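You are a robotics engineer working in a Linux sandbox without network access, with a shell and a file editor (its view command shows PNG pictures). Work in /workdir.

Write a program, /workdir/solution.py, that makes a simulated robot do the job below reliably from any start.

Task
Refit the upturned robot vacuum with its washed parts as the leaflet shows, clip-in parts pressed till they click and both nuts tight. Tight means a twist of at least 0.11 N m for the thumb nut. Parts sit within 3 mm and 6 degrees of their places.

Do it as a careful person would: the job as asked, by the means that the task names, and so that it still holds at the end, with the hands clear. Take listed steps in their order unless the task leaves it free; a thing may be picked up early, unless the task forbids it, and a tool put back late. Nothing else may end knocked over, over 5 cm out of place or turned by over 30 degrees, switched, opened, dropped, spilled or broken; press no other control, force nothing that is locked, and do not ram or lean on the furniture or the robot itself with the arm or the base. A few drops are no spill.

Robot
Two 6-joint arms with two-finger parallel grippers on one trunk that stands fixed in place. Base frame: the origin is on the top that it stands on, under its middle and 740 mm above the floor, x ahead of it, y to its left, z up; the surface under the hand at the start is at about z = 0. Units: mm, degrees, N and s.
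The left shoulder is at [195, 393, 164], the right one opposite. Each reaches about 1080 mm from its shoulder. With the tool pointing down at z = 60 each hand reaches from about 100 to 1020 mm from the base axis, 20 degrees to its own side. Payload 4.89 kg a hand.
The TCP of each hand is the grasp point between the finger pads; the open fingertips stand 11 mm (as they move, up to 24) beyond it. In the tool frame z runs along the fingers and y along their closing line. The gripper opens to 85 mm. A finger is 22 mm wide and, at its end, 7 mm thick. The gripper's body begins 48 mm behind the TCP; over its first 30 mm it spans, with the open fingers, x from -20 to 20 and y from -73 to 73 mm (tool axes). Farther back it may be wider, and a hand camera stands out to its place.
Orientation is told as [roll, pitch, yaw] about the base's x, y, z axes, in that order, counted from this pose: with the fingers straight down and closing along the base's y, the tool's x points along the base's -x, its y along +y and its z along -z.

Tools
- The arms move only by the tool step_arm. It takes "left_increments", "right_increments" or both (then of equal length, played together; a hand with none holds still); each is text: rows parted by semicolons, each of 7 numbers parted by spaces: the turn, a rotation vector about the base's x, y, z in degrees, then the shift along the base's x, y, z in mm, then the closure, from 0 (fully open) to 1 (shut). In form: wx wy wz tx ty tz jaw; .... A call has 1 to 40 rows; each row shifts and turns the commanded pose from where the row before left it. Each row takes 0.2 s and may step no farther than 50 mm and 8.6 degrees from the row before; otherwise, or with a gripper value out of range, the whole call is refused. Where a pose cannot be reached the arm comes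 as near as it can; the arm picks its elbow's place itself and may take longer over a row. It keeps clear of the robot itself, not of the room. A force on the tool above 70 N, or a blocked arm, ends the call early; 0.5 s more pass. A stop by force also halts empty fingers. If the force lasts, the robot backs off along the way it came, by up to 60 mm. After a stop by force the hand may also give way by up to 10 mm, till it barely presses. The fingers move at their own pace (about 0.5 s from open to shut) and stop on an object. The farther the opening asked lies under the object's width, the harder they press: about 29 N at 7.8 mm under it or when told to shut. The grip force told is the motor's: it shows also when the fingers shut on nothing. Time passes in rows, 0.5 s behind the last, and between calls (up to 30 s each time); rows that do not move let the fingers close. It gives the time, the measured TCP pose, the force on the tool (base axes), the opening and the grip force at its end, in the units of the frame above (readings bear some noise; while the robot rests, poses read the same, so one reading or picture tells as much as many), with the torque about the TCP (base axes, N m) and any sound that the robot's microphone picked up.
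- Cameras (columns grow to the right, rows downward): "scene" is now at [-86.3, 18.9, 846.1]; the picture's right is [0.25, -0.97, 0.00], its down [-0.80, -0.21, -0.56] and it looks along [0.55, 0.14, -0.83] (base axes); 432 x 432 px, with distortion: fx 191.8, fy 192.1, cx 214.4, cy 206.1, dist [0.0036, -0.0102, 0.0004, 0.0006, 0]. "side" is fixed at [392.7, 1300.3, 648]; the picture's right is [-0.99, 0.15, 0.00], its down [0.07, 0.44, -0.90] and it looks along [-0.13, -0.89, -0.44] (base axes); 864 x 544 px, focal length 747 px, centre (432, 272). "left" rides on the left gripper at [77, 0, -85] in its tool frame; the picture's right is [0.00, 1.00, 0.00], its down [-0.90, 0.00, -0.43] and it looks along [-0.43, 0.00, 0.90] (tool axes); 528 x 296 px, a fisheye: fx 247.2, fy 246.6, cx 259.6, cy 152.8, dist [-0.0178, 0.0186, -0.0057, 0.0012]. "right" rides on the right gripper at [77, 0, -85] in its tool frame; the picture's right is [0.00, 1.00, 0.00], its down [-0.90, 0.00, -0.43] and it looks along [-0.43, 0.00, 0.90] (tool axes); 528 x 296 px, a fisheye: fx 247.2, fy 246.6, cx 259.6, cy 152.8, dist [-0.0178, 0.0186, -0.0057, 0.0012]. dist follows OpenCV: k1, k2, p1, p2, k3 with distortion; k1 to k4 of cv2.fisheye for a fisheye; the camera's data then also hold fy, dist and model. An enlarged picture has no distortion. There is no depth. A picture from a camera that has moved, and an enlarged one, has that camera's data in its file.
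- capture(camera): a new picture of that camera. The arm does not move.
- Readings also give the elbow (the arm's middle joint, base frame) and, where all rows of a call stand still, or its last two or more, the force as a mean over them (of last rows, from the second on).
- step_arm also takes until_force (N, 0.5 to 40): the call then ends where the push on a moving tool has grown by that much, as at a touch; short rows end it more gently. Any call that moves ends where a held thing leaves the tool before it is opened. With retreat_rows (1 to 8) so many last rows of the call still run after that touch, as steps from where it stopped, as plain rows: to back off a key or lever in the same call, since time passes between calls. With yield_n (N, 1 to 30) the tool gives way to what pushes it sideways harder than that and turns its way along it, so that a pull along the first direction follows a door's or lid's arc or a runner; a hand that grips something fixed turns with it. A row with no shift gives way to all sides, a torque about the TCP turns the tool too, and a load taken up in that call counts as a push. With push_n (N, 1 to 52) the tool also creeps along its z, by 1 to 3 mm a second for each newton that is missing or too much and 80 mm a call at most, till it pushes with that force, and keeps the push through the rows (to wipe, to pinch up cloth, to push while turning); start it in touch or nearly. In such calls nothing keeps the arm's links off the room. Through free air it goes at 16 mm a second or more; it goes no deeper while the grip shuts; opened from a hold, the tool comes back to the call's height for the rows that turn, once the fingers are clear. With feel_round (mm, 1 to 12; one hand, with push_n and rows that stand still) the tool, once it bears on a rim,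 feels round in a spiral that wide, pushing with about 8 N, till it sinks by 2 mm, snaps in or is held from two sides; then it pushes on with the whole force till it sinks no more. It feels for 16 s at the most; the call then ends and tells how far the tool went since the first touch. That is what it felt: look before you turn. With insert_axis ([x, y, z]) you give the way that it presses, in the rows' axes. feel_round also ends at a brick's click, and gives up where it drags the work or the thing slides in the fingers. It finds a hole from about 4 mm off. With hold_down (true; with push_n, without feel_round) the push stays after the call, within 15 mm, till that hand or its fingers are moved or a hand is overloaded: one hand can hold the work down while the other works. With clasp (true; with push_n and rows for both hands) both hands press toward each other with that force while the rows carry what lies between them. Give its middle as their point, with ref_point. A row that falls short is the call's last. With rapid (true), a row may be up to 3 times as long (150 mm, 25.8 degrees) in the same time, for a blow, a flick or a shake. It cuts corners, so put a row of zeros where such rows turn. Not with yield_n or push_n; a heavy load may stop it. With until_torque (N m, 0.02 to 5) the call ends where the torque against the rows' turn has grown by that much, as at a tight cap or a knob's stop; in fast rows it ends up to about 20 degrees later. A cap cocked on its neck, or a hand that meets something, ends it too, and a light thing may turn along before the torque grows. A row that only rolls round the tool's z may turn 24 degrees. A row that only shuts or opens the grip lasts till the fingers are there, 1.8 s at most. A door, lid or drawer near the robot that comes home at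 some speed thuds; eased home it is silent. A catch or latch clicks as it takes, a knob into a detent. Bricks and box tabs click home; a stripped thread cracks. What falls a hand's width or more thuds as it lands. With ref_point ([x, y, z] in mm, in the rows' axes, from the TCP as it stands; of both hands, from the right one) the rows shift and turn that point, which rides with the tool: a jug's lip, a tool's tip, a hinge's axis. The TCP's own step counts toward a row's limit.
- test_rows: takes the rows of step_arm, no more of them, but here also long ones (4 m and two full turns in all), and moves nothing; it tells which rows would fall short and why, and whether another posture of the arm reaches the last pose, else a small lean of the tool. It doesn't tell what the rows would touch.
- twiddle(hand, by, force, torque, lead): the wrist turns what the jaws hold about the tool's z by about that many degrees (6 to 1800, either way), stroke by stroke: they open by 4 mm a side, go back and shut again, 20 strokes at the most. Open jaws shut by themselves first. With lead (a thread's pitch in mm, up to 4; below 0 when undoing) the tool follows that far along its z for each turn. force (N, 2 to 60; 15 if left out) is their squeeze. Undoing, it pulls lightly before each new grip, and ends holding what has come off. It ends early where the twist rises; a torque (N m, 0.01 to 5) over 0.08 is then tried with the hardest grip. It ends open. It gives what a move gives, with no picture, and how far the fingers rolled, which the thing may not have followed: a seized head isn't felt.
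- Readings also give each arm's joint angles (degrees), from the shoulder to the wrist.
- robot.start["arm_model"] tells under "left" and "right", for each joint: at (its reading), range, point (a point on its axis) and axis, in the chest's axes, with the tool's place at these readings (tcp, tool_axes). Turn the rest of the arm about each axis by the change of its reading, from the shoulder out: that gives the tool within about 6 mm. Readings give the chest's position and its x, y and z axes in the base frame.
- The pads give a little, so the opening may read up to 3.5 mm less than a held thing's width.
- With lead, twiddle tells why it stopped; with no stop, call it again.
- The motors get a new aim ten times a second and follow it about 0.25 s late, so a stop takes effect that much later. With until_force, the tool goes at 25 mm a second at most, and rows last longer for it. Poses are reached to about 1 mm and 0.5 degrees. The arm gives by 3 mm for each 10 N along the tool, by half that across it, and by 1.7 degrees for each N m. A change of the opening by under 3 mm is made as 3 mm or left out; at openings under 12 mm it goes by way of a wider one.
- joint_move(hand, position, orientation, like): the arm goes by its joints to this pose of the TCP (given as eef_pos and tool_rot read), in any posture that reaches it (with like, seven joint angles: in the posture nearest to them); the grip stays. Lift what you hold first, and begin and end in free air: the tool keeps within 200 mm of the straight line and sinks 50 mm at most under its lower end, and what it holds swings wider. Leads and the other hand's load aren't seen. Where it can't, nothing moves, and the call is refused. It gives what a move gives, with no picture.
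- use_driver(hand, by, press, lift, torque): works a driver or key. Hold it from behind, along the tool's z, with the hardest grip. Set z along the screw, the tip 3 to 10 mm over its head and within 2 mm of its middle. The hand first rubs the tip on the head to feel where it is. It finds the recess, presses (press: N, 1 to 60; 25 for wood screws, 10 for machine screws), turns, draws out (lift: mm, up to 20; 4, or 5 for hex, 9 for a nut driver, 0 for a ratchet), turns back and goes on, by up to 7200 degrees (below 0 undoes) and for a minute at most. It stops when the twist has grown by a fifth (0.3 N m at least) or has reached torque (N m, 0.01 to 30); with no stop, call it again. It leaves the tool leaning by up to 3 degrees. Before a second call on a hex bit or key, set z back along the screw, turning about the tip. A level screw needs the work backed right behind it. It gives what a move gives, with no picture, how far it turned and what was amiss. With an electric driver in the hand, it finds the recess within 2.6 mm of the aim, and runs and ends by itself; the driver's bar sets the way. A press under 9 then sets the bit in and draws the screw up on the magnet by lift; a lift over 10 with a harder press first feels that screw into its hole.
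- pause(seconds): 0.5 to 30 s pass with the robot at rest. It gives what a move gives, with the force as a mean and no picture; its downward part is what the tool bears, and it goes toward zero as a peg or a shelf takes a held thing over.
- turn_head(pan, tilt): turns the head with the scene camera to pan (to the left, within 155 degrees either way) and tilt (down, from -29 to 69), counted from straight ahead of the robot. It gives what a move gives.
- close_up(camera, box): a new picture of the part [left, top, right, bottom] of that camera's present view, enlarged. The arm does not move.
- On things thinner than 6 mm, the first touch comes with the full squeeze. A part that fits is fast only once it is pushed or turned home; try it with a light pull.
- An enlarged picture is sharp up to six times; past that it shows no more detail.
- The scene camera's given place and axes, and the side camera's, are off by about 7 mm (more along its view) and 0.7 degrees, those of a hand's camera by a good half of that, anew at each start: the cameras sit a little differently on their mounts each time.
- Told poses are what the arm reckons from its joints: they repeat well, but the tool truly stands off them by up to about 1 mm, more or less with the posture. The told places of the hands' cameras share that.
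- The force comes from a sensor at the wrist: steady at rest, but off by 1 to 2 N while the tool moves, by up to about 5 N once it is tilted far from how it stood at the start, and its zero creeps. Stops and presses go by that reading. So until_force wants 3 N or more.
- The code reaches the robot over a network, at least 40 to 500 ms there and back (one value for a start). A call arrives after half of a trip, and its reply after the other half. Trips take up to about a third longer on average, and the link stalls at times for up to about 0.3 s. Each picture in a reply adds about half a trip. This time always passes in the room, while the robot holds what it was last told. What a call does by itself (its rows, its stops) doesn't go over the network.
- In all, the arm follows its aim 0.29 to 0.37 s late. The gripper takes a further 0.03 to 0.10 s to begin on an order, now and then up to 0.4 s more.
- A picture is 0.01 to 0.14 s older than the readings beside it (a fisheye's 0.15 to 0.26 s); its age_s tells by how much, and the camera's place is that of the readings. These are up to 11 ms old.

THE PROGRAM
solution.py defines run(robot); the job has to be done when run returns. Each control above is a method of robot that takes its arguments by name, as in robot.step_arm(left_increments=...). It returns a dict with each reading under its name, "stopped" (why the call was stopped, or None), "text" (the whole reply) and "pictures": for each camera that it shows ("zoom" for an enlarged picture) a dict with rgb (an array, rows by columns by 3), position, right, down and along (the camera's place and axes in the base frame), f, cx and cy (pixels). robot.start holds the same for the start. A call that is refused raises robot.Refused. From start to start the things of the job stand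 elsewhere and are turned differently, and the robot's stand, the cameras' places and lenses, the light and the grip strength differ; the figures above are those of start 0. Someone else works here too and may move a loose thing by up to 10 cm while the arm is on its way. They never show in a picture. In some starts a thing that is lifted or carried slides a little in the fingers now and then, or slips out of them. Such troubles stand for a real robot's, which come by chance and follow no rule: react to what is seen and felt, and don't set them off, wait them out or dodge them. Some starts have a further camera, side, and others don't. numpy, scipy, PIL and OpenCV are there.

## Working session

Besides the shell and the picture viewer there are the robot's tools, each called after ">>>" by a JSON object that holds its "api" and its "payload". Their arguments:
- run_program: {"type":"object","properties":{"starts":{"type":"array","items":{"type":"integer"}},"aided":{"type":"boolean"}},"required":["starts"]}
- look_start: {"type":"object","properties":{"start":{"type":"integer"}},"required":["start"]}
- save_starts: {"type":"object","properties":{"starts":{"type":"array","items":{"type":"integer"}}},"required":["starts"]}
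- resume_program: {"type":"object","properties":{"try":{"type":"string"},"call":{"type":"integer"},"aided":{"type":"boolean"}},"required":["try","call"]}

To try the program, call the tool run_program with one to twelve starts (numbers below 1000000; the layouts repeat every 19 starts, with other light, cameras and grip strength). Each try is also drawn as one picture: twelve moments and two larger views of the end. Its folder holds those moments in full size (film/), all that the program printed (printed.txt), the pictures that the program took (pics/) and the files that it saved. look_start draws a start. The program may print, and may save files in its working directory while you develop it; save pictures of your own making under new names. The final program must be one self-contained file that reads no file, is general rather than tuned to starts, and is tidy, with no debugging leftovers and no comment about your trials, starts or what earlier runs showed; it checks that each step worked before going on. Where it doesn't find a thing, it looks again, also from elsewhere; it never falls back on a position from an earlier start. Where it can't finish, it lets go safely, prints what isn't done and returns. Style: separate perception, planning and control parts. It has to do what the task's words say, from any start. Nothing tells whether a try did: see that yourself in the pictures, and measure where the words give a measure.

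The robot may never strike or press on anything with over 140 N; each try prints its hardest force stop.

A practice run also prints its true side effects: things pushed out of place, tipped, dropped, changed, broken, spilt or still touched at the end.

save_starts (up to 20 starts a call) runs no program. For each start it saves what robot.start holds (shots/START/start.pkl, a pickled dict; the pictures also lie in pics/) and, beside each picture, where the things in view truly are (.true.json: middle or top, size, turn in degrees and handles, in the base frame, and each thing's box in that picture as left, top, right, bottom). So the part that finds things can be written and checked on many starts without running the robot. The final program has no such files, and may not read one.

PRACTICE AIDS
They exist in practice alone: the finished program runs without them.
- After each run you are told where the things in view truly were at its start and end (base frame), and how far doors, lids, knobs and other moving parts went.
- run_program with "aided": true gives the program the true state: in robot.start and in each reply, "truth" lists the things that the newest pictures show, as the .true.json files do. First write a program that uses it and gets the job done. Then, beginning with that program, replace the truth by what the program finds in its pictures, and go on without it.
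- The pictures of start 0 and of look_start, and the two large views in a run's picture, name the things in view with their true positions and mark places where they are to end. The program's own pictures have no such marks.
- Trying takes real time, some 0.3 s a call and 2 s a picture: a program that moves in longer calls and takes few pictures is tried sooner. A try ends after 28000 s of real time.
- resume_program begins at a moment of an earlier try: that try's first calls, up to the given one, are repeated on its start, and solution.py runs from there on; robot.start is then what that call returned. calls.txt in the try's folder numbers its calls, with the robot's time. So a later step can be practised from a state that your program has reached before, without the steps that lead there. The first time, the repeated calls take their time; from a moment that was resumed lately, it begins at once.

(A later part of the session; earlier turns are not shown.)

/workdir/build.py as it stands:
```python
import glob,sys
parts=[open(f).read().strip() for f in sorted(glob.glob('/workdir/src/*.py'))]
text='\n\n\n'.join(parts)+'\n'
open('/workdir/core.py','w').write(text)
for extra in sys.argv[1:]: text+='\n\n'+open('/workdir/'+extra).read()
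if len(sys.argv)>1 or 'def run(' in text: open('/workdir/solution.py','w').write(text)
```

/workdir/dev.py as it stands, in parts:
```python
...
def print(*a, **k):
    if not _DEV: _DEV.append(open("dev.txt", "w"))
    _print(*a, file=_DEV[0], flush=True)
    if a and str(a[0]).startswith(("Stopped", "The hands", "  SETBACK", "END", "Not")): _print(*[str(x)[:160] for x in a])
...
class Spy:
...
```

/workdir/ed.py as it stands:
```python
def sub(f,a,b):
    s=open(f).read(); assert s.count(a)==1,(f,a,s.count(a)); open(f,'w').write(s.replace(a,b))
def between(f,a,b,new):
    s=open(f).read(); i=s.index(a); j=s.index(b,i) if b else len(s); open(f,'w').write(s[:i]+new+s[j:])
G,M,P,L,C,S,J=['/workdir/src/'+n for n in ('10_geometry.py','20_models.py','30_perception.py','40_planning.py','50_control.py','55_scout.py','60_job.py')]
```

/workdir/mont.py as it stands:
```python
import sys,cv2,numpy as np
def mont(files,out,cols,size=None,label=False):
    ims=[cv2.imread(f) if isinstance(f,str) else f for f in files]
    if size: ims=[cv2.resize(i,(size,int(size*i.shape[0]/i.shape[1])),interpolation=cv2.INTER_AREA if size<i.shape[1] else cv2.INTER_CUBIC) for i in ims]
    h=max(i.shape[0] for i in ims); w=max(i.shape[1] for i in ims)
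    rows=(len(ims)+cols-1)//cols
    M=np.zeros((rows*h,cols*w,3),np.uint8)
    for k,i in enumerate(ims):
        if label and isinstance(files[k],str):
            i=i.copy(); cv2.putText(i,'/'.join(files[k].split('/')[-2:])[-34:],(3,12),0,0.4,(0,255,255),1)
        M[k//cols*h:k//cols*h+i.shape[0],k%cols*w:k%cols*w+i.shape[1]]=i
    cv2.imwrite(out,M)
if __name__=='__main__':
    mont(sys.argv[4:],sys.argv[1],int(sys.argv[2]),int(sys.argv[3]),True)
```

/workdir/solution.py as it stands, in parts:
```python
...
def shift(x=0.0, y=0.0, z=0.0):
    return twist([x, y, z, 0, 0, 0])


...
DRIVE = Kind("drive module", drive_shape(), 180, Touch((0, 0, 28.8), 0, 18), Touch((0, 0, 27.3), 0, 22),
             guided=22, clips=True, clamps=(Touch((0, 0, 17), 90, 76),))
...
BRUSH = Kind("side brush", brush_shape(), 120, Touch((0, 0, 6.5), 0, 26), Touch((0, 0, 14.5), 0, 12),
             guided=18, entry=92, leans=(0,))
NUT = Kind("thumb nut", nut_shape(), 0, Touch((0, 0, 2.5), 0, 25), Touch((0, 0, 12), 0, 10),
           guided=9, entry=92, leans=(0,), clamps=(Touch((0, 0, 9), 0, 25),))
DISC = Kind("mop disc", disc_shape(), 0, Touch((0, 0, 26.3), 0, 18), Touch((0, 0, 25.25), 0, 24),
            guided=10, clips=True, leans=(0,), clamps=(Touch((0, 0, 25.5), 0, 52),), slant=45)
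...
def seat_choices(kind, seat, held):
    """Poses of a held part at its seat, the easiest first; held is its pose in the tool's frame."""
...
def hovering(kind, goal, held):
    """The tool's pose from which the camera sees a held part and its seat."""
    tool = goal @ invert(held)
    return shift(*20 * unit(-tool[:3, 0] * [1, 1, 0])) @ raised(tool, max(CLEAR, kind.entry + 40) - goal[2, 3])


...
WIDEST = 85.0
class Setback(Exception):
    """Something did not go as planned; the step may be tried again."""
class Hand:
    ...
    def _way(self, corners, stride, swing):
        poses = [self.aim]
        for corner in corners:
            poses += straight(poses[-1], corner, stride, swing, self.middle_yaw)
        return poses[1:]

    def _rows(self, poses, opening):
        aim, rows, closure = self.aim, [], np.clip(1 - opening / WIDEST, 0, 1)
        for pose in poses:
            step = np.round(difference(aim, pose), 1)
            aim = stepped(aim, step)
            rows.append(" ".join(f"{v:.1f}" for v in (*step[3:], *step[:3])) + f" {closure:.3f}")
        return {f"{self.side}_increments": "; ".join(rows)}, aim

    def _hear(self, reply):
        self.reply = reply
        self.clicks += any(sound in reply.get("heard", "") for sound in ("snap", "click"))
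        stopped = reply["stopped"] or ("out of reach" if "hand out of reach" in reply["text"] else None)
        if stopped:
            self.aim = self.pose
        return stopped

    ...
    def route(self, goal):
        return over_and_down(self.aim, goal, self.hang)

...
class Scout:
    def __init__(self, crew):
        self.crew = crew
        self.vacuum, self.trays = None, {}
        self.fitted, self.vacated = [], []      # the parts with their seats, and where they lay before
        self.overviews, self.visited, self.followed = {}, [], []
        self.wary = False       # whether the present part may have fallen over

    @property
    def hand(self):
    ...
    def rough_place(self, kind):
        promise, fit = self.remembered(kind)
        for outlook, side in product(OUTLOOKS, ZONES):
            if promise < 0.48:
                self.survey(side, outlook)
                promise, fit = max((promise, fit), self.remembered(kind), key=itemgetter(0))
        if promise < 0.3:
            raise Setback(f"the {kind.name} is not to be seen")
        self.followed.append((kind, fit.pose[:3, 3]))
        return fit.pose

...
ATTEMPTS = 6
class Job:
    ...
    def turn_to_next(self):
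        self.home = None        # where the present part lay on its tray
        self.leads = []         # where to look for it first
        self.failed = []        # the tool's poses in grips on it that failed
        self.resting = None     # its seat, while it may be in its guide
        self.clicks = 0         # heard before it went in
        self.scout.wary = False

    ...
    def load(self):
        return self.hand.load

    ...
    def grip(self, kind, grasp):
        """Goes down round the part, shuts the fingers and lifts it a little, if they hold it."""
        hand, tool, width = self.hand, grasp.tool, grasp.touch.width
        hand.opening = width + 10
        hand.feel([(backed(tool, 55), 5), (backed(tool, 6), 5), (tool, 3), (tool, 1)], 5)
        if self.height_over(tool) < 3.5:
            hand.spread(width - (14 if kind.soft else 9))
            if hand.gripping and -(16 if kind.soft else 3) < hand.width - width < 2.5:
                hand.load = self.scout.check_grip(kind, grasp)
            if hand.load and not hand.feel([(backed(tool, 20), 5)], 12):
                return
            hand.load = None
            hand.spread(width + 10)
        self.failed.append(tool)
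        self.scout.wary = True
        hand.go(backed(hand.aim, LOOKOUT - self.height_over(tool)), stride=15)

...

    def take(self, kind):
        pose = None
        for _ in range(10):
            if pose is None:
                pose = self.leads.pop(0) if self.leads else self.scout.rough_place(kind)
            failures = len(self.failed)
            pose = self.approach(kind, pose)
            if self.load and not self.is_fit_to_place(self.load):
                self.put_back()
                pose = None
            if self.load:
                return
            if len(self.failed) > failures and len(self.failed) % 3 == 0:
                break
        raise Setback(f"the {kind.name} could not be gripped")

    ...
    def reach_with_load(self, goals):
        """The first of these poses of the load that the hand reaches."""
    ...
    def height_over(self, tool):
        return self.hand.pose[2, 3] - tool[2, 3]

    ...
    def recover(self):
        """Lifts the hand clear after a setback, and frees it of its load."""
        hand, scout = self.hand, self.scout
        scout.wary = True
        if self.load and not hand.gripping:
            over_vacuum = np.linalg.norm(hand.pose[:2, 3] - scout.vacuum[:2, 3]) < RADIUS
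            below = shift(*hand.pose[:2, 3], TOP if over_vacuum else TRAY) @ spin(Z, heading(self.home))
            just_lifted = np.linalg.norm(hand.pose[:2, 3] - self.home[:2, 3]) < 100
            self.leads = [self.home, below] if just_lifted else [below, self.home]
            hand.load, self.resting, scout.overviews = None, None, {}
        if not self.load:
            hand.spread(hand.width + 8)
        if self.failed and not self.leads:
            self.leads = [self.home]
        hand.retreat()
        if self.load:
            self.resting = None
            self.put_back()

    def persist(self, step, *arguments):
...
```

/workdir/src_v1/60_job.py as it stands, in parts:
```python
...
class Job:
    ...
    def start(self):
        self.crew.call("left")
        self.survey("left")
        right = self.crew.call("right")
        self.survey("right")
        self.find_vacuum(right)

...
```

```bash
cd /workdir && A=runs/040_start7; B=runs/040_start18; sed -n 85,143p $A/dev.txt | cut -c1-140; sed -n 143,175p $B/dev.txt | cut -c1-140;  python3 mont.py m.png 4 400 $A/n066.jpg $A/n067.jpg $A/n079.jpg $A/final.jpg $B/final.jpg runs/040_start1/final.jpg runs/040_start3/final.jpg
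```

```text
== mop disc (-79, -97, 48.75) #153 t=274
  [-] rough mop disc nothing
  survey left ((array([55.,  0.,  0.]), 370),) #153
  [35] rough mop disc [380.3 496.    4.3   0. ] tilt 0.0 s0.45 n40 c0.44
  survey right ((array([55.,  0.,  0.]), 370),) #160
  [36] rough mop disc [ 329.1 -150.6    4.1   -0. ] tilt 0.0 s0.81 n70 c0.89
  [37] spot mop disc [ 328.8 -150.2    4.3    0. ] tilt 0.0 s0.95 n81 c0.90
  grip by right yaw -0 lean 0 #167
  [38] gripped mop disc [ 328.5 -150.8    4.4 -179.9] tilt 0.4 s0.93 n49 c0.72
   width 18.0 grip 27.0 vs expected [ 0.07  0.   -0.12 -0.   -0.01 -0.  ]
  INJECT mop disc row 7 of 9 #172
  SETBACK in put_in #173: the mop disc slipped out of the fingers
  RECOVER [ 302.7    2.2  162.2 -179.9] t=298.8
  [39] trouble [0. 0. 0. 0.] tilt 0.0 s0.00 n0 c1.00
== mop disc (-79, -97, 48.75) #176 t=302
  [40] spot mop disc [324.7  97.3  79.2   3.3] tilt 57.3 s0.86 n43 c0.79
  [41] spot mop disc [ 344.6  108.2   88.7 -178. ] tilt 82.0 s0.81 n49 c0.94
  [42] spot mop disc [358.7 129.6  61.7  -0. ] tilt 40.8 s0.87 n54 c0.84
  [43] spot mop disc [305.4 134.6  89.3 179.9] tilt 104.5 s0.87 n52 c0.82
  [44] spot mop disc [351.6 102.1  90.1 179.8] tilt 116.5 s0.84 n51 c0.87
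  [45] spot mop disc [352.2 120.2  85.1 175.8] tilt 129.7 s0.84 n51 c0.81
  [46] spot mop disc [ 349.9  113.3   82.1 -175.9] tilt 131.3 s0.84 n52 c0.85
  grip by right yaw 180 lean 27 #207
  GRIP FAILED #211 [-0.1  0.2 69.4 -0.1 -0.1  0.1] [0.2, 1.2, -0.7] 62.4
  [47] spot mop disc [383.   94.2  75.3 180. ] tilt 103.7 s0.89 n52 c0.78
  [48] spot mop disc [369.4 137.   41.8 177.6] tilt 41.0 s0.87 n53 c0.87
  [49] spot mop disc [373.9 137.9  48.6  -4.1] tilt 40.1 s0.87 n53 c0.83
  SETBACK in take #221: the mop disc could not be gripped
  RECOVER [346.5 137.9 146.6 179.4] t=443.4
  [50] trouble [0. 0. 0. 0.] tilt 0.0 s0.00 n0 c1.00
== mop disc (-79, -97, 48.75) #224 t=448
  [51] spot mop disc [ 313.1 -187.2   37.    27. ] tilt 176.6 s0.98 n64 c0.90
  [52] spot mop disc [ 312.2 -188.1   37.7 -126.4] tilt 179.8 s0.97 n69 c0.82
  grip by right yaw -26 lean 27 #235
    feel 5 True #236 [ 0.7 -0.1 11.8 -0.1 -0.1 -0.1] [-0.4, -0.1, 0.6] 61.6
  GRIP FAILED #237 [ 0.2 -0.2 71.7 -0.2 -0.  -0.1] [0.0, -0.1, 0.0] 61.6
  [53] spot mop disc [ 311.8 -188.4   37.7  141.7] tilt 179.8 s0.96 n67 c0.83
  grip by right yaw -83 lean 25 #243
  [54] gripped mop disc [ 311.7 -187.8   38.1   96.9] tilt 179.1 s0.75 n41 c0.60
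   width 52.0 grip 29.4 vs expected [ 0.38  0.05 -0.52 -0.51 -0.15  0.23]
  PUT BACK
  [55] held mop disc [ 311.6 -188.    57.6   96.9] tilt 179.1 s0.86 n47 c0.51
   slide [ 0.04  0.06 -0.04  0.01 -0.03 -0.01] width 52.0 
    feel 3.5 True #251 [25.3 19.8 17.7 95.3 31.2 17.3] [1.2, -1.4, -2.6] 52.0
  [56] put back [0. 0. 0. 0.] tilt 0.0 s0.00 n0 c1.00
  [57] spot mop disc [ 344.8 -177.4    6.6  -52.4] tilt 36.9 s0.97 n87 c0.84
  [58] spot mop disc [ 356.7 -199.1   40.5  -58.3] tilt 143.2 s0.96 n67 c0.50
  [59] spot mop disc [ 329.8 -310.7    4.     0. ] tilt 0.0 s0.87 n47 c0.93
  [60] spot mop disc [ 329.3 -309.5    4.3    0. ] tilt 0.0 s0.84 n73 c0.83
  grip by right yaw 0 lean 0 #269
  [61] gripped mop disc [ 329.1 -310.     4.2  179.8] tilt 0.1 s0.87 n46 c0.65
   width 18.0 grip 26.9 vs expected [0.15 0.06 0.05 0.   0.   0.  ]
  [62] held mop disc [302.2   2.  112.5 179.8] tilt 0.1 s0.95 n50 c0.67
   slide [-0.18 -0.33 -0.06  0.04  0.01 -0.  ] width 18.0 
  [63] anchor [360.9  99.3   0.4  -0.1] tilt 0.0 s0.98 n161 c0.80
    feel 6 True #280 [ 0.7  0.6  2.2 -0.   0.1 -0.1] [-0.1, 0.4, 1.8] 18.0
  HEARD #281 snap
    feel 38 True #281 [ 0.3  0.4 -0.4 -0.   0.  -0.1] [-0.3, 0.3, 1.9] 18.0
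  lower -> True
== mop pad (-79, -97, 74) #245 t=430
  [-] rough mop pad nothing
  survey left ((array([55.,  0.,  0.]), 370),) #245
  [58] rough mop pad [177.  449.5   4.1   0. ] tilt 0.0 s0.57 n70 c0.14
  survey right ((array([55.,  0.,  0.]), 370),) #250
  [59] rough mop pad [ 189.1 -136.3    4.1    0. ] tilt 0.1 s0.67 n82 c0.83
  [60] spot mop pad [ 189.  -136.1    4.6   -0. ] tilt 0.0 s0.83 n96 c0.71
  grip by right yaw 0 lean 0 #257
  [61] gripped mop pad [ 189.1 -135.4    4.7  180. ] tilt 0.2 s0.80 n75 c0.41
   width 54.0 grip 29.8 vs expected [ 0.06  0.45 -0.15  0.02  0.02  0.  ]
  INJECT mop pad row 7 of 15 #262
  HEARD #263 thud
  SETBACK in put_in #263: the mop pad slipped out of the fingers
  RECOVER [ 208.2  -29.5  138.4 -135. ] t=453.6
  [62] trouble [0. 0. 0. 0.] tilt 0.0 s0.00 n0 c1.00
== mop pad (-79, -97, 74) #266 t=457
  [63] spot mop pad [198.4 -77.3   3.9   0. ] tilt 0.0 s0.76 n83 c0.75
  [64] spot mop pad [197.9 -76.9   4.6  -0. ] tilt 0.0 s0.81 n94 c0.69
  grip by right yaw 0 lean 0 #276
  [65] gripped mop pad [199.  -78.    4.6  -0.3] tilt 0.3 s0.84 n84 c0.46
   width 55.6 grip 30.5 vs expected [-0.97 -1.05  0.01 -0.    0.02  0.  ]
  SETBACK in line_up #282: the mop pad slipped out of the fingers
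  RECOVER [225.5  73.3 144.3 -90.2] t=486.7
  [66] trouble [0. 0. 0. 0.] tilt 0.0 s0.00 n0 c1.00
== mop pad (-79, -97, 74) #285 t=490
  [67] MISSED mop pad [200.5 -57.4  70.2 -81.8] tilt 26.2 s0.51 n52 c0.50
  [68] MISSED mop pad [213.  -58.6  15.    0.3] tilt 32.1 s0.58 n45 c0.77
  [-] rough mop pad nothing
  survey left ((array([55.,  0.,  0.]), 370),) #293
  [70] rough mop pad [222.4 372.4   4.1   0. ] tilt 0.0 s0.53 n64 c0.14
  survey right ((array([55.,  0.,  0.]), 370),) #298
  [71] rough mop pad [ 207.1 -202.8    4.2    0. ] tilt 0.0 s0.52 n63 c0.66
  survey left ((array([-60.,  -0.,  -0.]), 270),) #301
```

View /workdir/m.png

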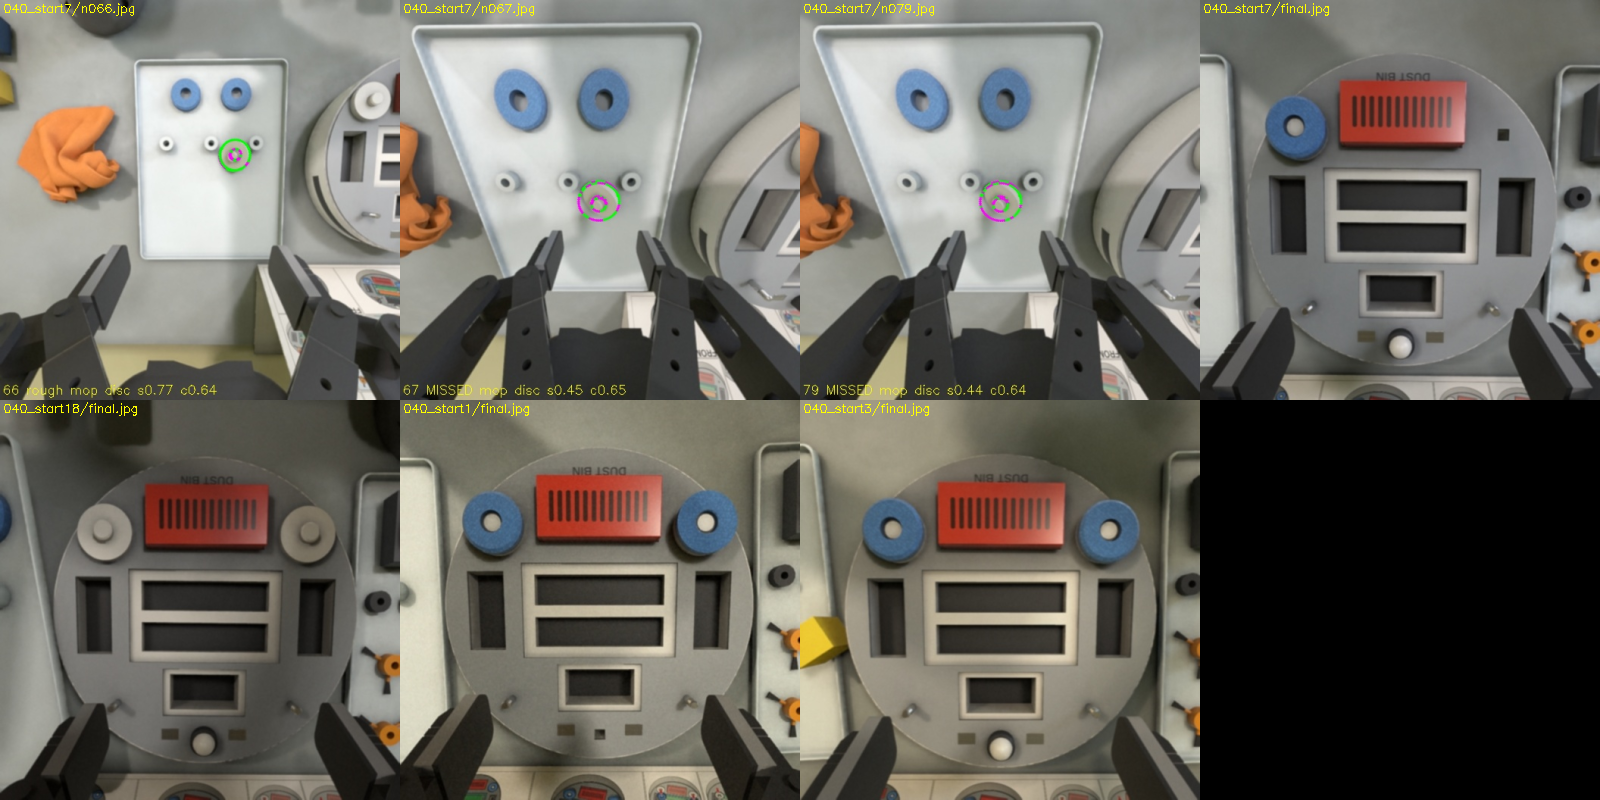

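```bash
cd /workdir && cat src/30_perception.py | sed -n 1,400p
```

```text
# ======================================================================================
# Perception
# ======================================================================================

DIRECTIONS = 8      # edge directions told apart in a search
RESTING = np.array([20, 20, 0.6, 0.2, 0.2, 10])     # how far a resting thing may be from a first guess
LEANING = np.array([20, 20, 4, 6, 6, 10])           # the same for one that has fallen over
FINE = (2, 1.2, 0.8, 0.8)       # how far edges are looked for, step by step, round a good guess


def camera_pose(picture):
    pose = np.eye(4)
    u, _, vt = np.linalg.svd(np.array([picture["right"], picture["down"], picture["along"]]).T)
    pose[:3, :3], pose[:3, 3] = u @ vt, picture["position"]
    return pose


@dataclass
class Fit:
    pose: np.ndarray
    support: float      # share of the outline in view that shows as edges
    amount: float       # number of outline points that do
    colour: float = 1.0
    exposed: float = 1.0    # share of the outline that is in view

    @property
    def quality(self):
        return self.support * np.sqrt(self.colour * self.exposed) * min(1.0, self.amount / 20)

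    @property
    def merit(self):
        """Ranks fits of one thing that lie in different ways; the likelier ways count for more."""
        odds = np.interp(tilt(self.pose), (2, 4, 100, 130), (1.18, 1, 1, 0.9))
        return odds * self.support * (self.colour * self.amount) ** 0.2


NOTHING = Fit(np.eye(4), 0, 0)


class View:
    """An enlarged picture from a hand's camera."""

    def __init__(self, picture, mount, distance, blockers):
        self.told = camera_pose(picture)
        self.camera = self.told @ twist(mount)
        self.focal, self.centre = picture["f"], np.array([picture["cx"], picture["cy"]]) - 0.5
        self.image = cv2.GaussianBlur(picture["rgb"].astype(np.float32), (0, 0), 0.8)
        self.size = np.array(self.image.shape[1::-1])
        self.scale = self.focal / distance
        self.blockers = list(blockers)      # shapes, with their poses, that stand before the camera
        self._likeness = {}

    @property
    def eye(self):
        return self.camera[:3, 3]

    def pixels(self, points):
        """Where points given in the camera's frame show."""
        return points[..., :2] / np.maximum(points[..., 2:], 1.0) * self.focal + self.centre

    def inside(self, pixels, margin=5):
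        return ((pixels > margin) & (pixels < self.size - 1 - margin)).all(-1)

    def free(self, points):
        """Which points of the room are in the picture and not behind a blocker."""
        seen = self.inside(self.pixels(carry(invert(self.camera), points)))
        for shape, pose in self.blockers:
            back = invert(pose)
            seen &= ~shape.hides(carry(back, points), carry(back, self.eye), 1.2)
        return seen

    def outline(self, shape, pose):
        points, tangents, weights = shape.outline(carry(invert(pose), self.eye))
        seen = self.free(carry(pose, points))
        return points[seen], tangents[seen], weights[seen]

    def normals(self, points, tangents):
        """Directions in the picture across edges that are given in the camera's frame."""
        return unit(self.pixels(points + 0.1 * tangents) - self.pixels(points))[:, ::-1] * [1, -1]

    def edges_near(self, pixels, normals, reach):
        """The likeliest edge within reach across each pixel, and its contrast."""
        steps = np.arange(-np.ceil(reach) - 1, np.ceil(reach) + 1.1, 0.5)
        across = pixels[:, None] + normals[:, None] * steps[:, None]
        profile = 0
        for along in (-3, -1.5, 0, 1.5, 3):
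            at = (across + along * normals[:, None, ::-1] * [1, -1]).astype(np.float32)
            profile = profile + cv2.remap(self.image, at[..., 0], at[..., 1], cv2.INTER_LINEAR,
                                          borderMode=cv2.BORDER_REPLICATE) / 5
        slope = np.linalg.norm(profile[:, 2:] - profile[:, :-2], axis=2)
        before, here, after = slope[:, :-2], slope[:, 1:-1], slope[:, 2:]
        contrast = here / (profile[:, 2:-2].mean(2) + 25) * ((here > before) & (here >= after))
        best = (np.sqrt(contrast) * np.exp(-0.5 * (steps[2:-2] / (0.6 * reach)) ** 2)).argmax(1)
        at = np.arange(len(best)), best
        between = 0.25 * (before[at] - after[at]) / np.minimum(before[at] - 2 * here[at] + after[at], -1e-6)
        return pixels + normals * (steps[2:-2][best] + np.clip(between, -0.5, 0.5))[:, None], contrast[at]

    @cached_property
    def ridges(self):
        """For each direction, how surely an edge runs close by."""
        light = self.image.mean(2, keepdims=True) + 25
        du, dv = (cv2.Sobel(self.image, cv2.CV_32F, a, 1 - a) / (8 * light) for a in (1, 0))
        field = cv2.GaussianBlur(np.dstack([(du * du - dv * dv).sum(2), (2 * du * dv).sum(2)]), (0, 0), 0.8)
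        power = np.linalg.norm(field, axis=2) + 1e-9
        strength = power / (power + 0.03 ** 2) * (power / cv2.dilate(power, np.ones((3, 3)))) ** 4
        width = 2 * int(round(1.2 * self.scale)) + 1
        kernel = cv2.getStructuringElement(cv2.MORPH_ELLIPSE, (width, width))
        layers = []
        for angle in np.arange(DIRECTIONS) * 2 * np.pi / DIRECTIONS:
            agreement = np.maximum(field @ np.float32([np.cos(angle), np.sin(angle)]) / power, 0) ** 3
            layers.append(cv2.GaussianBlur(cv2.dilate(strength * agreement, kernel), (0, 0), 0.6 * self.scale))
        return np.array(layers)

    @cached_property
    def tone(self):
        """Brightness, red over green and blue over green, all against the picture's grey."""
        logs = np.log(cv2.GaussianBlur(self.image, (0, 0), 1.0) + 8)
        sample = logs[::4, ::4].reshape(-1, 3)
        logs -= np.median(sample[sample.min(1) >= np.percentile(sample.min(1), 45)], axis=0)
        return np.dstack([logs.mean(2), logs[..., 0] - logs[..., 1], logs[..., 2] - logs[..., 1]])

    def likeness(self, colour):
        if colour not in self._likeness:
            leeway = 0.1 + 0.3 * np.hypot(*colour[1:])
            gap = (self.tone - colour) / (0.4, leeway, leeway)
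            self._likeness[colour] = np.exp(-0.5 * (gap ** 2).sum(2))
        return self._likeness[colour]

    def sample(self, layers, which, points, offsets):
        """Values of the layers where the points show after each offset; all in the camera's frame."""
        x, y, z = (np.float32(points[:, i]) + np.float32(offsets[:, i, None]) for i in range(3))
        z = np.float32(self.focal) / np.maximum(z, 1)
        u = np.clip(x * z + np.float32(self.centre[0] + 0.5), 0, self.size[0] - 1).astype(np.int32)
        v = np.clip(y * z + np.float32(self.centre[1] + 0.5), 0, self.size[1] - 1).astype(np.int32)
        return layers.ravel()[(which * self.size[1] + v) * self.size[0] + u]

    def colour_match(self, shape, pose, offsets=np.zeros((1, 3))):
        """How well the shape's colours show at the pose, shifted by each offset."""
        back, values = invert(self.camera), []
        for colour, spots in shape.spots:
            points = carry(pose, spots)
            if len(offsets) == 1:
                points = points[self.free(points)]
            values.append(self.sample(self.likeness(colour), 0, carry(back, points), offsets @ back[:3, :3].T))
        values = np.hstack(values + [np.full((len(offsets), 1), 0.8)])
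        return values.mean(1)

    def match(self, shape, pose, offsets, masked=False):
        """How well the shape shows at the pose, shifted by each offset."""
        points, tangents, weights = (self.outline(shape, pose) if masked
                                     else shape.outline(carry(invert(pose), self.eye)))
        if len(points) < 8:
            return np.zeros(len(offsets))
        some = np.linspace(0, len(points) - 1, min(len(points), 80)).astype(int)
        back = invert(self.camera)
        seen = back @ pose
        points, weights = carry(seen, points[some]), weights[some]
        normals = self.normals(points, tangents[some] @ seen[:3, :3].T)
        which = np.round(np.arctan2(normals[:, 1], normals[:, 0]) * DIRECTIONS / np.pi).astype(int) % DIRECTIONS
        edges = self.sample(self.ridges, which, points, offsets @ back[:3, :3].T) @ weights / weights.sum()
        return edges * np.sqrt(self.colour_match(shape, pose, offsets))


class Trace:
    """A shape's outline, paired with the edges found near it in one view."""

    def __init__(self, view, shape, pose, reach):
        self.view = view
        self.points, tangents, self.weights = view.outline(shape, pose)
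        self.count = self.weights.sum()
        if not len(self.points):
            self.found = self.normals = np.zeros((0, 2))
            self.scale = 1.0
            return
        seen = invert(view.camera) @ pose
        points = carry(seen, self.points)
        self.scale = view.focal / np.median(points[:, 2])
        self.normals = view.normals(points, tangents @ seen[:3, :3].T)
        self.found, contrast = view.edges_near(view.pixels(points), self.normals, max(2.0, reach * self.scale))
        self.weights = self.weights * np.clip((contrast - 0.015) / 0.03, 0, 1)

    def misfit(self, seen):
        """Distances in mm from the outline to its edges, for a pose in the camera's frame."""
        return ((self.view.pixels(carry(seen, self.points)) - self.found) * self.normals).sum(1) / self.scale

    def fit(self, pose):
        close = np.abs(self.misfit(invert(self.view.camera) @ pose)) < 0.35 + 0.6 / self.scale
        amount = (self.weights * close).sum()
        return Fit(pose, amount / max(self.count, 1e-6), amount)


def adjust(traces, seen_from, values, spreads, reach):
    """One robust least-squares step; seen_from(values) gives each trace's pose in its camera's frame."""
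    def misfit(v):
        return np.concatenate([trace.misfit(pose) for trace, pose in zip(traces, seen_from(v))])

    start = misfit(values)
    slopes = np.array([(misfit(values + 1e-3 * e) - start) / 1e-3 for e in np.eye(len(values))]).T
    trust = np.concatenate([trace.weights for trace in traces]) / 0.4 ** 2
    step = np.zeros(len(values))
    for _ in range(4):
        weights = trust / (1 + ((start + slopes @ step) / max(0.15, 0.25 * reach)) ** 2)
        step = -np.linalg.solve(slopes.T @ (slopes * weights[:, None]) + np.diag(1 / spreads ** 2),
                                slopes.T @ (weights * start) + values / spreads ** 2)
    return values + step


def refine(view, shape, guess, spreads=RESTING, frame=None, reaches=(3, 2, 1.2, 0.8), start=None):
    """Fits the shape's pose to the picture's edges. The spreads count in the axes of the frame."""
    frame = shift(*guess[:3, 3]) if frame is None else frame
    rest, back = invert(frame) @ guess, invert(view.camera)
    values = np.zeros(6) if start is None else difference(np.eye(4), invert(frame) @ start @ invert(rest))
    for reach in reaches:
        trace = Trace(view, shape, frame @ twist(values) @ rest, reach)
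        values = adjust([trace], lambda v: [back @ frame @ twist(v) @ rest], values, spreads, reach)
    fit = trace.fit(frame @ twist(values) @ rest)
    fit.colour = view.colour_match(shape, fit.pose)[0]
    fit.exposed = trace.count / max(shape.outline(carry(invert(fit.pose), view.eye))[2].sum(), trace.count, 1)
    return fit


def fit_seated(view, shape, pose, turns):
    """Fits a shape whose place is known closely, beginning with each of these turns."""
    fits = [refine(view, shape, pose @ spin(Z, turn), np.array([1.5, 1.5, 0.3, 0.3, 0.3, 3]), reaches=FINE)
            for turn in turns]
    return max(fits, key=lambda fit: fit.quality)


def peaks(found, count, apart, pose_of=lambda item: item):
    """The best of the scored items, no two closer than the given distance."""
    best = []
    for _, item in sorted(found, key=lambda pair: -pair[0]):
        if all(np.linalg.norm(pose_of(item)[:3, 3] - pose_of(other)[:3, 3]) > apart for other in best):
            best.append(item)
            if len(best) == count:
                break
    return best


def search(view, shape, period, centre, span, count=5, yaw=0.0, fallen=None):
    """Fits of a shape that rests on the level of the centre, within the span round it; best first.

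    It stands upright, unless the turn by which it has fallen over is given.
    """
    pitch, tile = 2.5, 80
    rest, spreads = (np.eye(4), RESTING) if fallen is None else (shape.resting(fallen), LEANING)
    steps = np.arange(-tile / 2, tile / 2, pitch)
    offsets = np.array(grid(steps, steps, 0))
    turns = yaw + np.linspace(0, period, int(np.radians(period) * shape.radius / 3.5) + 1, endpoint=False)
    tiles = np.arange(-np.ceil(span / tile - 0.5), np.ceil(span / tile - 0.5) + 1) * tile
    found = []
    for middle in centre + np.array(grid(tiles, tiles, 0)):
        pixels = view.pixels(carry(invert(view.camera), middle + offsets))
        some = offsets[view.inside(pixels) & (np.abs(middle + offsets - centre).max(1) <= span)]
        for turn in turns if len(some) > 1 else ():
            pose = shift(*middle) @ spin(Z, turn) @ rest
            scores = view.match(shape, pose, some)
            found += [(scores[i], shift(*some[i]) @ pose) for i in np.argsort(-scores)[:3 if period else 60]]
    fits = [refine(view, shape, pose, spreads) for pose in peaks(found, 12, 6)]
    return peaks([(fit.quality, fit) for fit in fits], count, 18, lambda fit: fit.pose)


def calibrate(views, poses, shape):
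    """A camera's error on its mount, from views of the vacuum and its pose in each of them."""
    told, vacuum = [view.told for view in views], raised(level(poses[0]), -poses[0][2, 3])
    spreads = np.r_[[5, 5, 5, 0.6, 0.6, 0.6], [20, 20, 0.5, 0.05, 0.05, 5],
                    np.tile([0.4, 0.4, 0.4, 0.08, 0.08, 0.08], len(views))]

    def seen_from(v):
        return [invert(stepped(camera @ twist(v[:6]), v[12 + 6 * i:18 + 6 * i])) @ stepped(vacuum, v[6:12])
                for i, camera in enumerate(told)]

    traces = [Trace(view, shape, pose, 0.8) for view, pose in zip(views, poses)]
    values = np.zeros(len(spreads))
    for reach in (40, 10, 3, 1, 0.6, 0.6):
        values = adjust(traces, seen_from, values, spreads, reach)
    strays = np.abs(values[12:]).reshape(-1, 6)[:, :3].max()
    return values[:6], level(stepped(vacuum, values[6:12])), strays


def fit_slid(view, shape, expected, pinch):
    """Fits a part that may have slid down between the pads; pinch is the tool's frame at the fingertips."""
    fits = [refine(view, shape, raised(expected, -slide), np.array([0.3, 0.5, leeway, 0.3, 0.3, 0.5]), pinch, FINE[1:])
            for slide, leeway in [(0, 0.3)] + [(slide, 1.2) for slide in np.arange(3, 16, 1.5)]]
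    best = max(fits, key=lambda fit: fit.support)
    return best if best.support > fits[0].support + 0.07 else fits[0]


def fit_swung(view, shape, expected, pinch):
    """Fits a part that has slid and swung. Of two poses that look alike, the nearer one is taken."""
    offsets = np.array([(x, 0, z) for x in np.arange(-14, 15, 1.5) for z in np.arange(-4, 20, 1.5)]) @ pinch[:3, :3].T
    found = []
    for turn in range(-60, 61, 3):
        pose = pinch @ spin(Y, turn) @ invert(pinch) @ expected
        scores = view.match(shape, pose, offsets, masked=True)
        found.append((scores.max(), shift(*offsets[scores.argmax()]) @ pose))
    fits = [refine(view, shape, expected, np.array([8, 0.6, 8, 0.8, 15, 0.8]), pinch, FINE, start)
            for start in [expected] + peaks(found, 6, 1.0)]
    return max(fits, key=lambda fit: fit.support - 0.003 * np.abs(difference(expected, fit.pose)).max())
```

```bash
cd /workdir && sed -n 34,80p runs/040_start3/dev.txt | cut -c1-140; sed -n 61,119p runs/040_start1/dev.txt | cut -c1-140
```

```text
== foam filter (-94, 26, 27) #72 t=152
  [14] rough foam filter [ 407.5 -239.5    3.8    3.1] tilt 0.0 s1.00 n50 c0.57
  [15] spot foam filter [ 405.9 -242.1    4.4    3.2] tilt 0.1 s1.00 n80 c0.91
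  grip by right yaw -87 lean 0 #76
  [16] gripped foam filter [ 406.6 -241.9    4.4 -176.8] tilt 0.1 s0.97 n42 c0.94
   width 25.2 grip 9.4 vs expected [ 0.26  0.03 -0.02  0.   -0.01  0.01]
  SETBACK in feel #80: the foam filter slipped out of the fingers
  RECOVER [ 406.2 -242.2   76.2   93.2] t=167.2
  [17] trouble [0. 0. 0. 0.] tilt 0.0 s0.00 n0 c1.00
== foam filter (-94, 26, 27) #83 t=172
  [18] spot foam filter [ 406.4 -242.2    4.2    3.3] tilt 0.1 s1.00 n80 c0.93
  grip by right yaw -87 lean 0 #87
  [19] gripped foam filter [ 407.  -242.5    4.6    3.3] tilt 0.1 s1.00 n43 c0.94
   width 25.2 grip 9.4 vs expected [-0.16  0.09 -0.36  0.    0.01 -0.1 ]
  STOPPED #93 stopped in row 10 (right hand): the held thing left the tool; the commanded pose is now the measured one
  HEARD #93 thud
  SETBACK in line_up #93: the foam filter slipped out of the fingers
  RECOVER [ 370.9 -167.2  165.5  138.6] t=186.4
  [20] trouble [0. 0. 0. 0.] tilt 0.0 s0.00 n0 c1.00
== foam filter (-94, 26, 27) #95 t=188
  [21] spot foam filter [ 397.5 -218.8   40.2 -147.7] tilt 92.7 s0.89 n35 c0.70
  [22] spot foam filter [ 409.  -237.4   23.9  -57.6] tilt 95.6 s0.85 n68 c0.51
  [23] spot foam filter [ 399.3 -216.5   35.4 -146.2] tilt 80.8 s0.79 n63 c0.55
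  [24] spot foam filter [ 411.9 -235.7   23.8  -58.3] tilt 95.4 s0.90 n72 c0.51
  [25] spot foam filter [ 397.9 -217.7   37.2 -148.4] tilt 83.3 s0.84 n67 c0.56
  [26] spot foam filter [ 385.1 -196.4   18.3  -70.7] tilt 83.9 s0.92 n57 c0.78
  [27] spot foam filter [ 384.9 -190.2   11.4   31.4] tilt 5.0 s0.98 n49 c0.95
  [28] spot foam filter [ 398.  -217.4   39.5 -148. ] tilt 89.2 s0.95 n76 c0.53
  [29] spot foam filter [ 384.7 -196.4   18.9  -62.9] tilt 83.9 s0.85 n53 c0.94
  [30] spot foam filter [ 399.5 -217.4   43.6 -148.1] tilt 96.1 s0.85 n50 c0.94
  SETBACK in take #131: the foam filter could not be gripped
  RECOVER [ 404.3 -226.4  106.2  121.4] t=337.7
  [31] trouble [0. 0. 0. 0.] tilt 0.0 s0.00 n0 c1.00
== foam filter (-94, 26, 27) #134 t=345
  [32] spot foam filter [ 383.8 -196.    61.4 -149.1] tilt 179.4 s0.92 n47 c0.64
  [33] spot foam filter [ 384.1 -194.9   63.3   32.2] tilt 178.4 s1.00 n62 c0.88
  grip by right yaw 32 lean 27 #141
  [34] gripped foam filter [ 384.4 -195.4   63.7 -147.5] tilt 178.9 s1.00 n30 c0.25
   width 32.8 grip 6.6 vs expected [-0.13 -0.16 -0.42 -0.11  0.39 -0.08]
  PUT BACK
  [35] held foam filter [ 383.8 -195.4   83.1 -147.4] tilt 178.9 s1.00 n30 c0.23
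   slide [ 0.04 -0.12 -0.04  0.01  0.01 -0.07] width 32.8 
  [36] put back [0. 0. 0. 0.] tilt 0.0 s0.00 n0 c1.00
  SETBACK in line_up #147: the right hand does not reach the seat of the foam filter
Not fitted foam filter the right hand does not reach the seat of the foam filter
    feel 3.5 True #148 [ 0.7  0.  -0.5  0.1  0.3  0.3] [0.6, 1.0, -1.9] 32.8
== dust lid (-94, 0, 62.0) #153 t=383
== castor (127, 0, 49.6) #112 t=228
  [25] rough castor [ 328.9 -219.     4.     0. ] tilt 0.0 s0.95 n60 c0.67
  [26] spot castor [ 334.  -216.9    4.4   -0. ] tilt 0.0 s0.95 n56 c0.60
  grip by right yaw 0 lean 0 #116
  [27] gripped castor [ 333.8 -216.8    4.3  179.8] tilt 0.2 s1.00 n35 c0.31
   width 27.9 grip 43.3 vs expected [ 0.26  0.17  0.09 -0.    0.   -0.  ]
  INJECT castor row 6 of 14 #121
  HEARD #122 thud
  SETBACK in put_in #122: the castor slipped out of the fingers
  RECOVER [ 413.1  -72.5  154.  -179.8] t=245.4
  [28] trouble [0. 0. 0. 0.] tilt 0.0 s0.00 n0 c1.00
== castor (127, 0, 49.6) #125 t=249
  [29] spot castor [ 380.8 -143.4   17.7  179.8] tilt 97.2 s0.79 n32 c0.35
  [30] spot castor [ 379.8 -143.4   18.7  174.3] tilt 90.2 s1.00 n49 c0.21
  grip by right yaw 179 lean 18 #133
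  [31] gripped castor [ 379.8 -143.3   18.6  178.4] tilt 90.6 s0.97 n29 c0.42
   width 27.9 grip 43.0 vs expected [ 0.15  0.04  0.23 -0.13 -0.21 -0.4 ]
  SETBACK in line_up #138: the right hand does not reach the seat of the castor
  RECOVER [ 409.4 -144.3   54.9   -1.7] t=277.4
  [32] trouble [0. 0. 0. 0.] tilt 0.0 s0.00 n0 c1.00
  PUT BACK
  [33] held castor [ 379.1 -143.3  125.9  178.2] tilt 90.6 s0.97 n29 c0.39
   slide [-0.07 -0.09 -0.02 -0.    0.02 -0.01] width 27.9 
    feel 3.5 True #145 [ -65.   -72.4   21.   -87.     0.6 -156.5] [0.5, -0.5, 1.4] 27.9
  [34] put back [0. 0. 0. 0.] tilt 0.0 s0.00 n0 c1.00
== castor (127, 0, 49.6) #149 t=300
  [35] spot castor [ 226.1 -224.2    5.9    8.3] tilt 57.4 s0.92 n46 c0.51
  [36] spot castor [ 224.9 -224.6    7.5    2.9] tilt 58.2 s0.95 n47 c0.51
  grip by right yaw 5 lean 41 #157
    feel 5 True #158 [ 0.3  0.2  6.9  0.1 -0.2 -0.3] [1.0, -0.3, 0.9] 38.4
  GRIP FAILED #161 [ 0.   0.1 71.5 -0.2  0.1  0. ] [0.1, -0.1, -0.6] 38.4
  [37] spot castor [ 225.2 -224.6    7.6   -3. ] tilt 58.0 s0.90 n45 c0.50
  grip by right yaw 5 lean 40 #165
    feel 5 True #166 [ 0.1  0.4  6.6 -0.   0.2 -0.2] [0.0, -0.3, 1.6] 38.4
  GRIP FAILED #167 [-0.2 -0.1 71.5  0.   0.2 -0.2] [0.2, -1.0, -1.3] 38.4
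  [38] spot castor [ 224.7 -224.5    8.7    7.5] tilt 59.9 s0.96 n47 c0.51
  grip by right yaw -11 lean 48 #171
    feel 5 True #172 [ 1.7  5.2 11.7  0.2 -0.1 -0.3] [0.4, -0.3, 1.3] 38.4
  GRIP FAILED #173 [ 6.3 30.9 66.7  0.2 -0.1 -0.4] [-0.1, -1.3, -0.7] 38.4
  SETBACK in take #173: the castor could not be gripped
  RECOVER [ 264.3 -188.7   99.2  147.1] t=347.1
  [39] trouble [0. 0. 0. 0.] tilt 0.0 s0.00 n0 c1.00
== castor (127, 0, 49.6) #176 t=351
  [40] spot castor [ 225.9 -224.3    6.4    8.3] tilt 57.7 s0.93 n46 c0.53
  [41] spot castor [ 224.7 -224.5    7.4    9.1] tilt 58.5 s0.95 n48 c0.61
  grip by right yaw 22 lean 47 #184
    feel 5 True #185 [ 3.2 -5.9 16.4 -0.2 -0.2 -0. ] [0.3, -0.2, 0.9] 38.4
  GRIP FAILED #186 [ 11.6 -27.9  66.4  -0.1  -0.2  -0.1] [-0.4, -0.3, -1.0] 38.4
  [42] spot castor [ 224.4 -222.1    7.7   14.3] tilt 57.7 s0.98 n58 c0.49
  grip by right yaw -168 lean 24 #190
    feel 5 True #191 [ 0.3  1.2  6.4  0.3  0.1 -0. ] [0.6, 0.3, 1.1] 38.4
  GRIP FAILED #192 [-1.3  5.5 71.3  0.2  0.1  0. ] [0.3, -0.3, -1.0] 38.4
  [43] spot castor [ 224.8 -223.1    7.6   20.4] tilt 58.4 s0.97 n48 c0.52
  grip by right yaw -2 lean 47 #196
    feel 5 True #197 [ 0.2  8.3 16.1 -0.1 -0.1  0.2] [0.2, -1.3, 1.3] 38.4
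  GRIP FAILED #198 [ 1.2 32.2 66.9 -0.2 -0.1  0.3] [0.3, -1.0, -0.9] 38.4
  SETBACK in take #198: the castor could not be gripped
Not fitted castor the castor could not be gripped
END fitted 4 t=410
```

```bash
cd /workdir && cat > e6.py <<'E'
from ed import *
sub(S, '''        self.wary = False       # whether the present part may have fallen over
''', '''        self.wary = False       # whether the present part may have fallen over
        self.spills = {}        # for each kind of part that was dropped, where to look for it once more
''')
sub(S, '''        if promise < 0.3:
''', '''        if promise < 0.55 and self.spills.get(kind):
            return self.spills[kind].pop(0)
        if promise < 0.3:
''')
sub(J, '''    def take(self, kind):
        pose = None
''', '''    def take(self, kind):
        self.scout.wary |= kind in self.scout.spills        # of two alike, the one that fell may be left till last
        pose = None
''')
sub(J, '''            hand.load, self.resting, scout.overviews = None, None, {}
''', '''            scout.spills[self.load.kind] = list(self.leads)
            hand.load, self.resting, scout.overviews = None, None, {}
''')
sub(J, '''        if self.height_over(tool) < 3.5:
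''', '''        if self.height_over(tool) < (3.5 if grasp.touch is kind.grip else 8):
''')
E
python3 e6.py && cat > run_drop4.py <<'E'
_rng = [None]; _dropped = []; _force = []
_line_up = Job.line_up
def _dropping(s, seat):
    hand = s.hand
    if s.load.kind not in _dropped and s.load.kind in DROP:
        _dropped.append(s.load.kind)
        rng = _rng[0]; load = s.load
        goal = s.reach_with_load(seat_choices(load.kind, s.scout.vacuum @ shift(*seat), load.held))
        way = hand._way(hand.route(hovering(load.kind, goal, load.held)), 35, 8)
        k = int(rng.integers(2, min(7, len(way))))
        print("  INJECT", load.kind.name, "row", k, "of", len(way), "#%d" % SPY[0].count)
        rows, aim = hand._rows(way[:k + 2], hand.opening)
        key = list(rows)[0]; r = rows[key].split("; ")
        wide = np.clip(1 - (hand.width + 8) / WIDEST, 0, 1)
        r = r[:k - 1] + [x[:-5] + "%.3f" % wide for x in r[k - 1:]]
        hand.aim = aim; hand._hear(hand.robot.step_arm(**{key: "; ".join(r)}))
        hand.opening = hand.width; _force.append(1)
        raise Setback(f"the {load.kind.name} slipped out of the fingers")
    return _line_up(s, seat)
Job.line_up = _dropping
_recover = Job.recover
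def _twin_first(s):
    _recover(s)
    if _force: _force.pop(); s.leads = []
Job.recover = _twin_first
DROP = [DRIVE, NUT, DISC, BRUSH]
LEAFLET = [(k, s) for k, s in LEAFLET if k in (DRIVE, BRUSH, DISC)]
def run(robot):
    spy = Spy(robot); job = Job(spy); _rng[0] = np.random.default_rng(int(abs(robot.start["right_eef_pos"][0]) * 10))
    job.persist(job.begin)
    global ATTEMPTS; ATTEMPTS = 3
    for kind, seat in LEAFLET:
        try: job.persist(job.fit, kind, seat)
        except Setback as e:
            print("Not fitted", kind.name, e)
            try: job.persist(job.withdraw)
            except Setback: pass
            job.turn_to_next()
    job.persist(job.withdraw)
E
python3 build.py dev.py hooks.py run_drop4.py && python3 -c "import ast;ast.parse(open('solution.py').read())"
```

```text
(no output)
```

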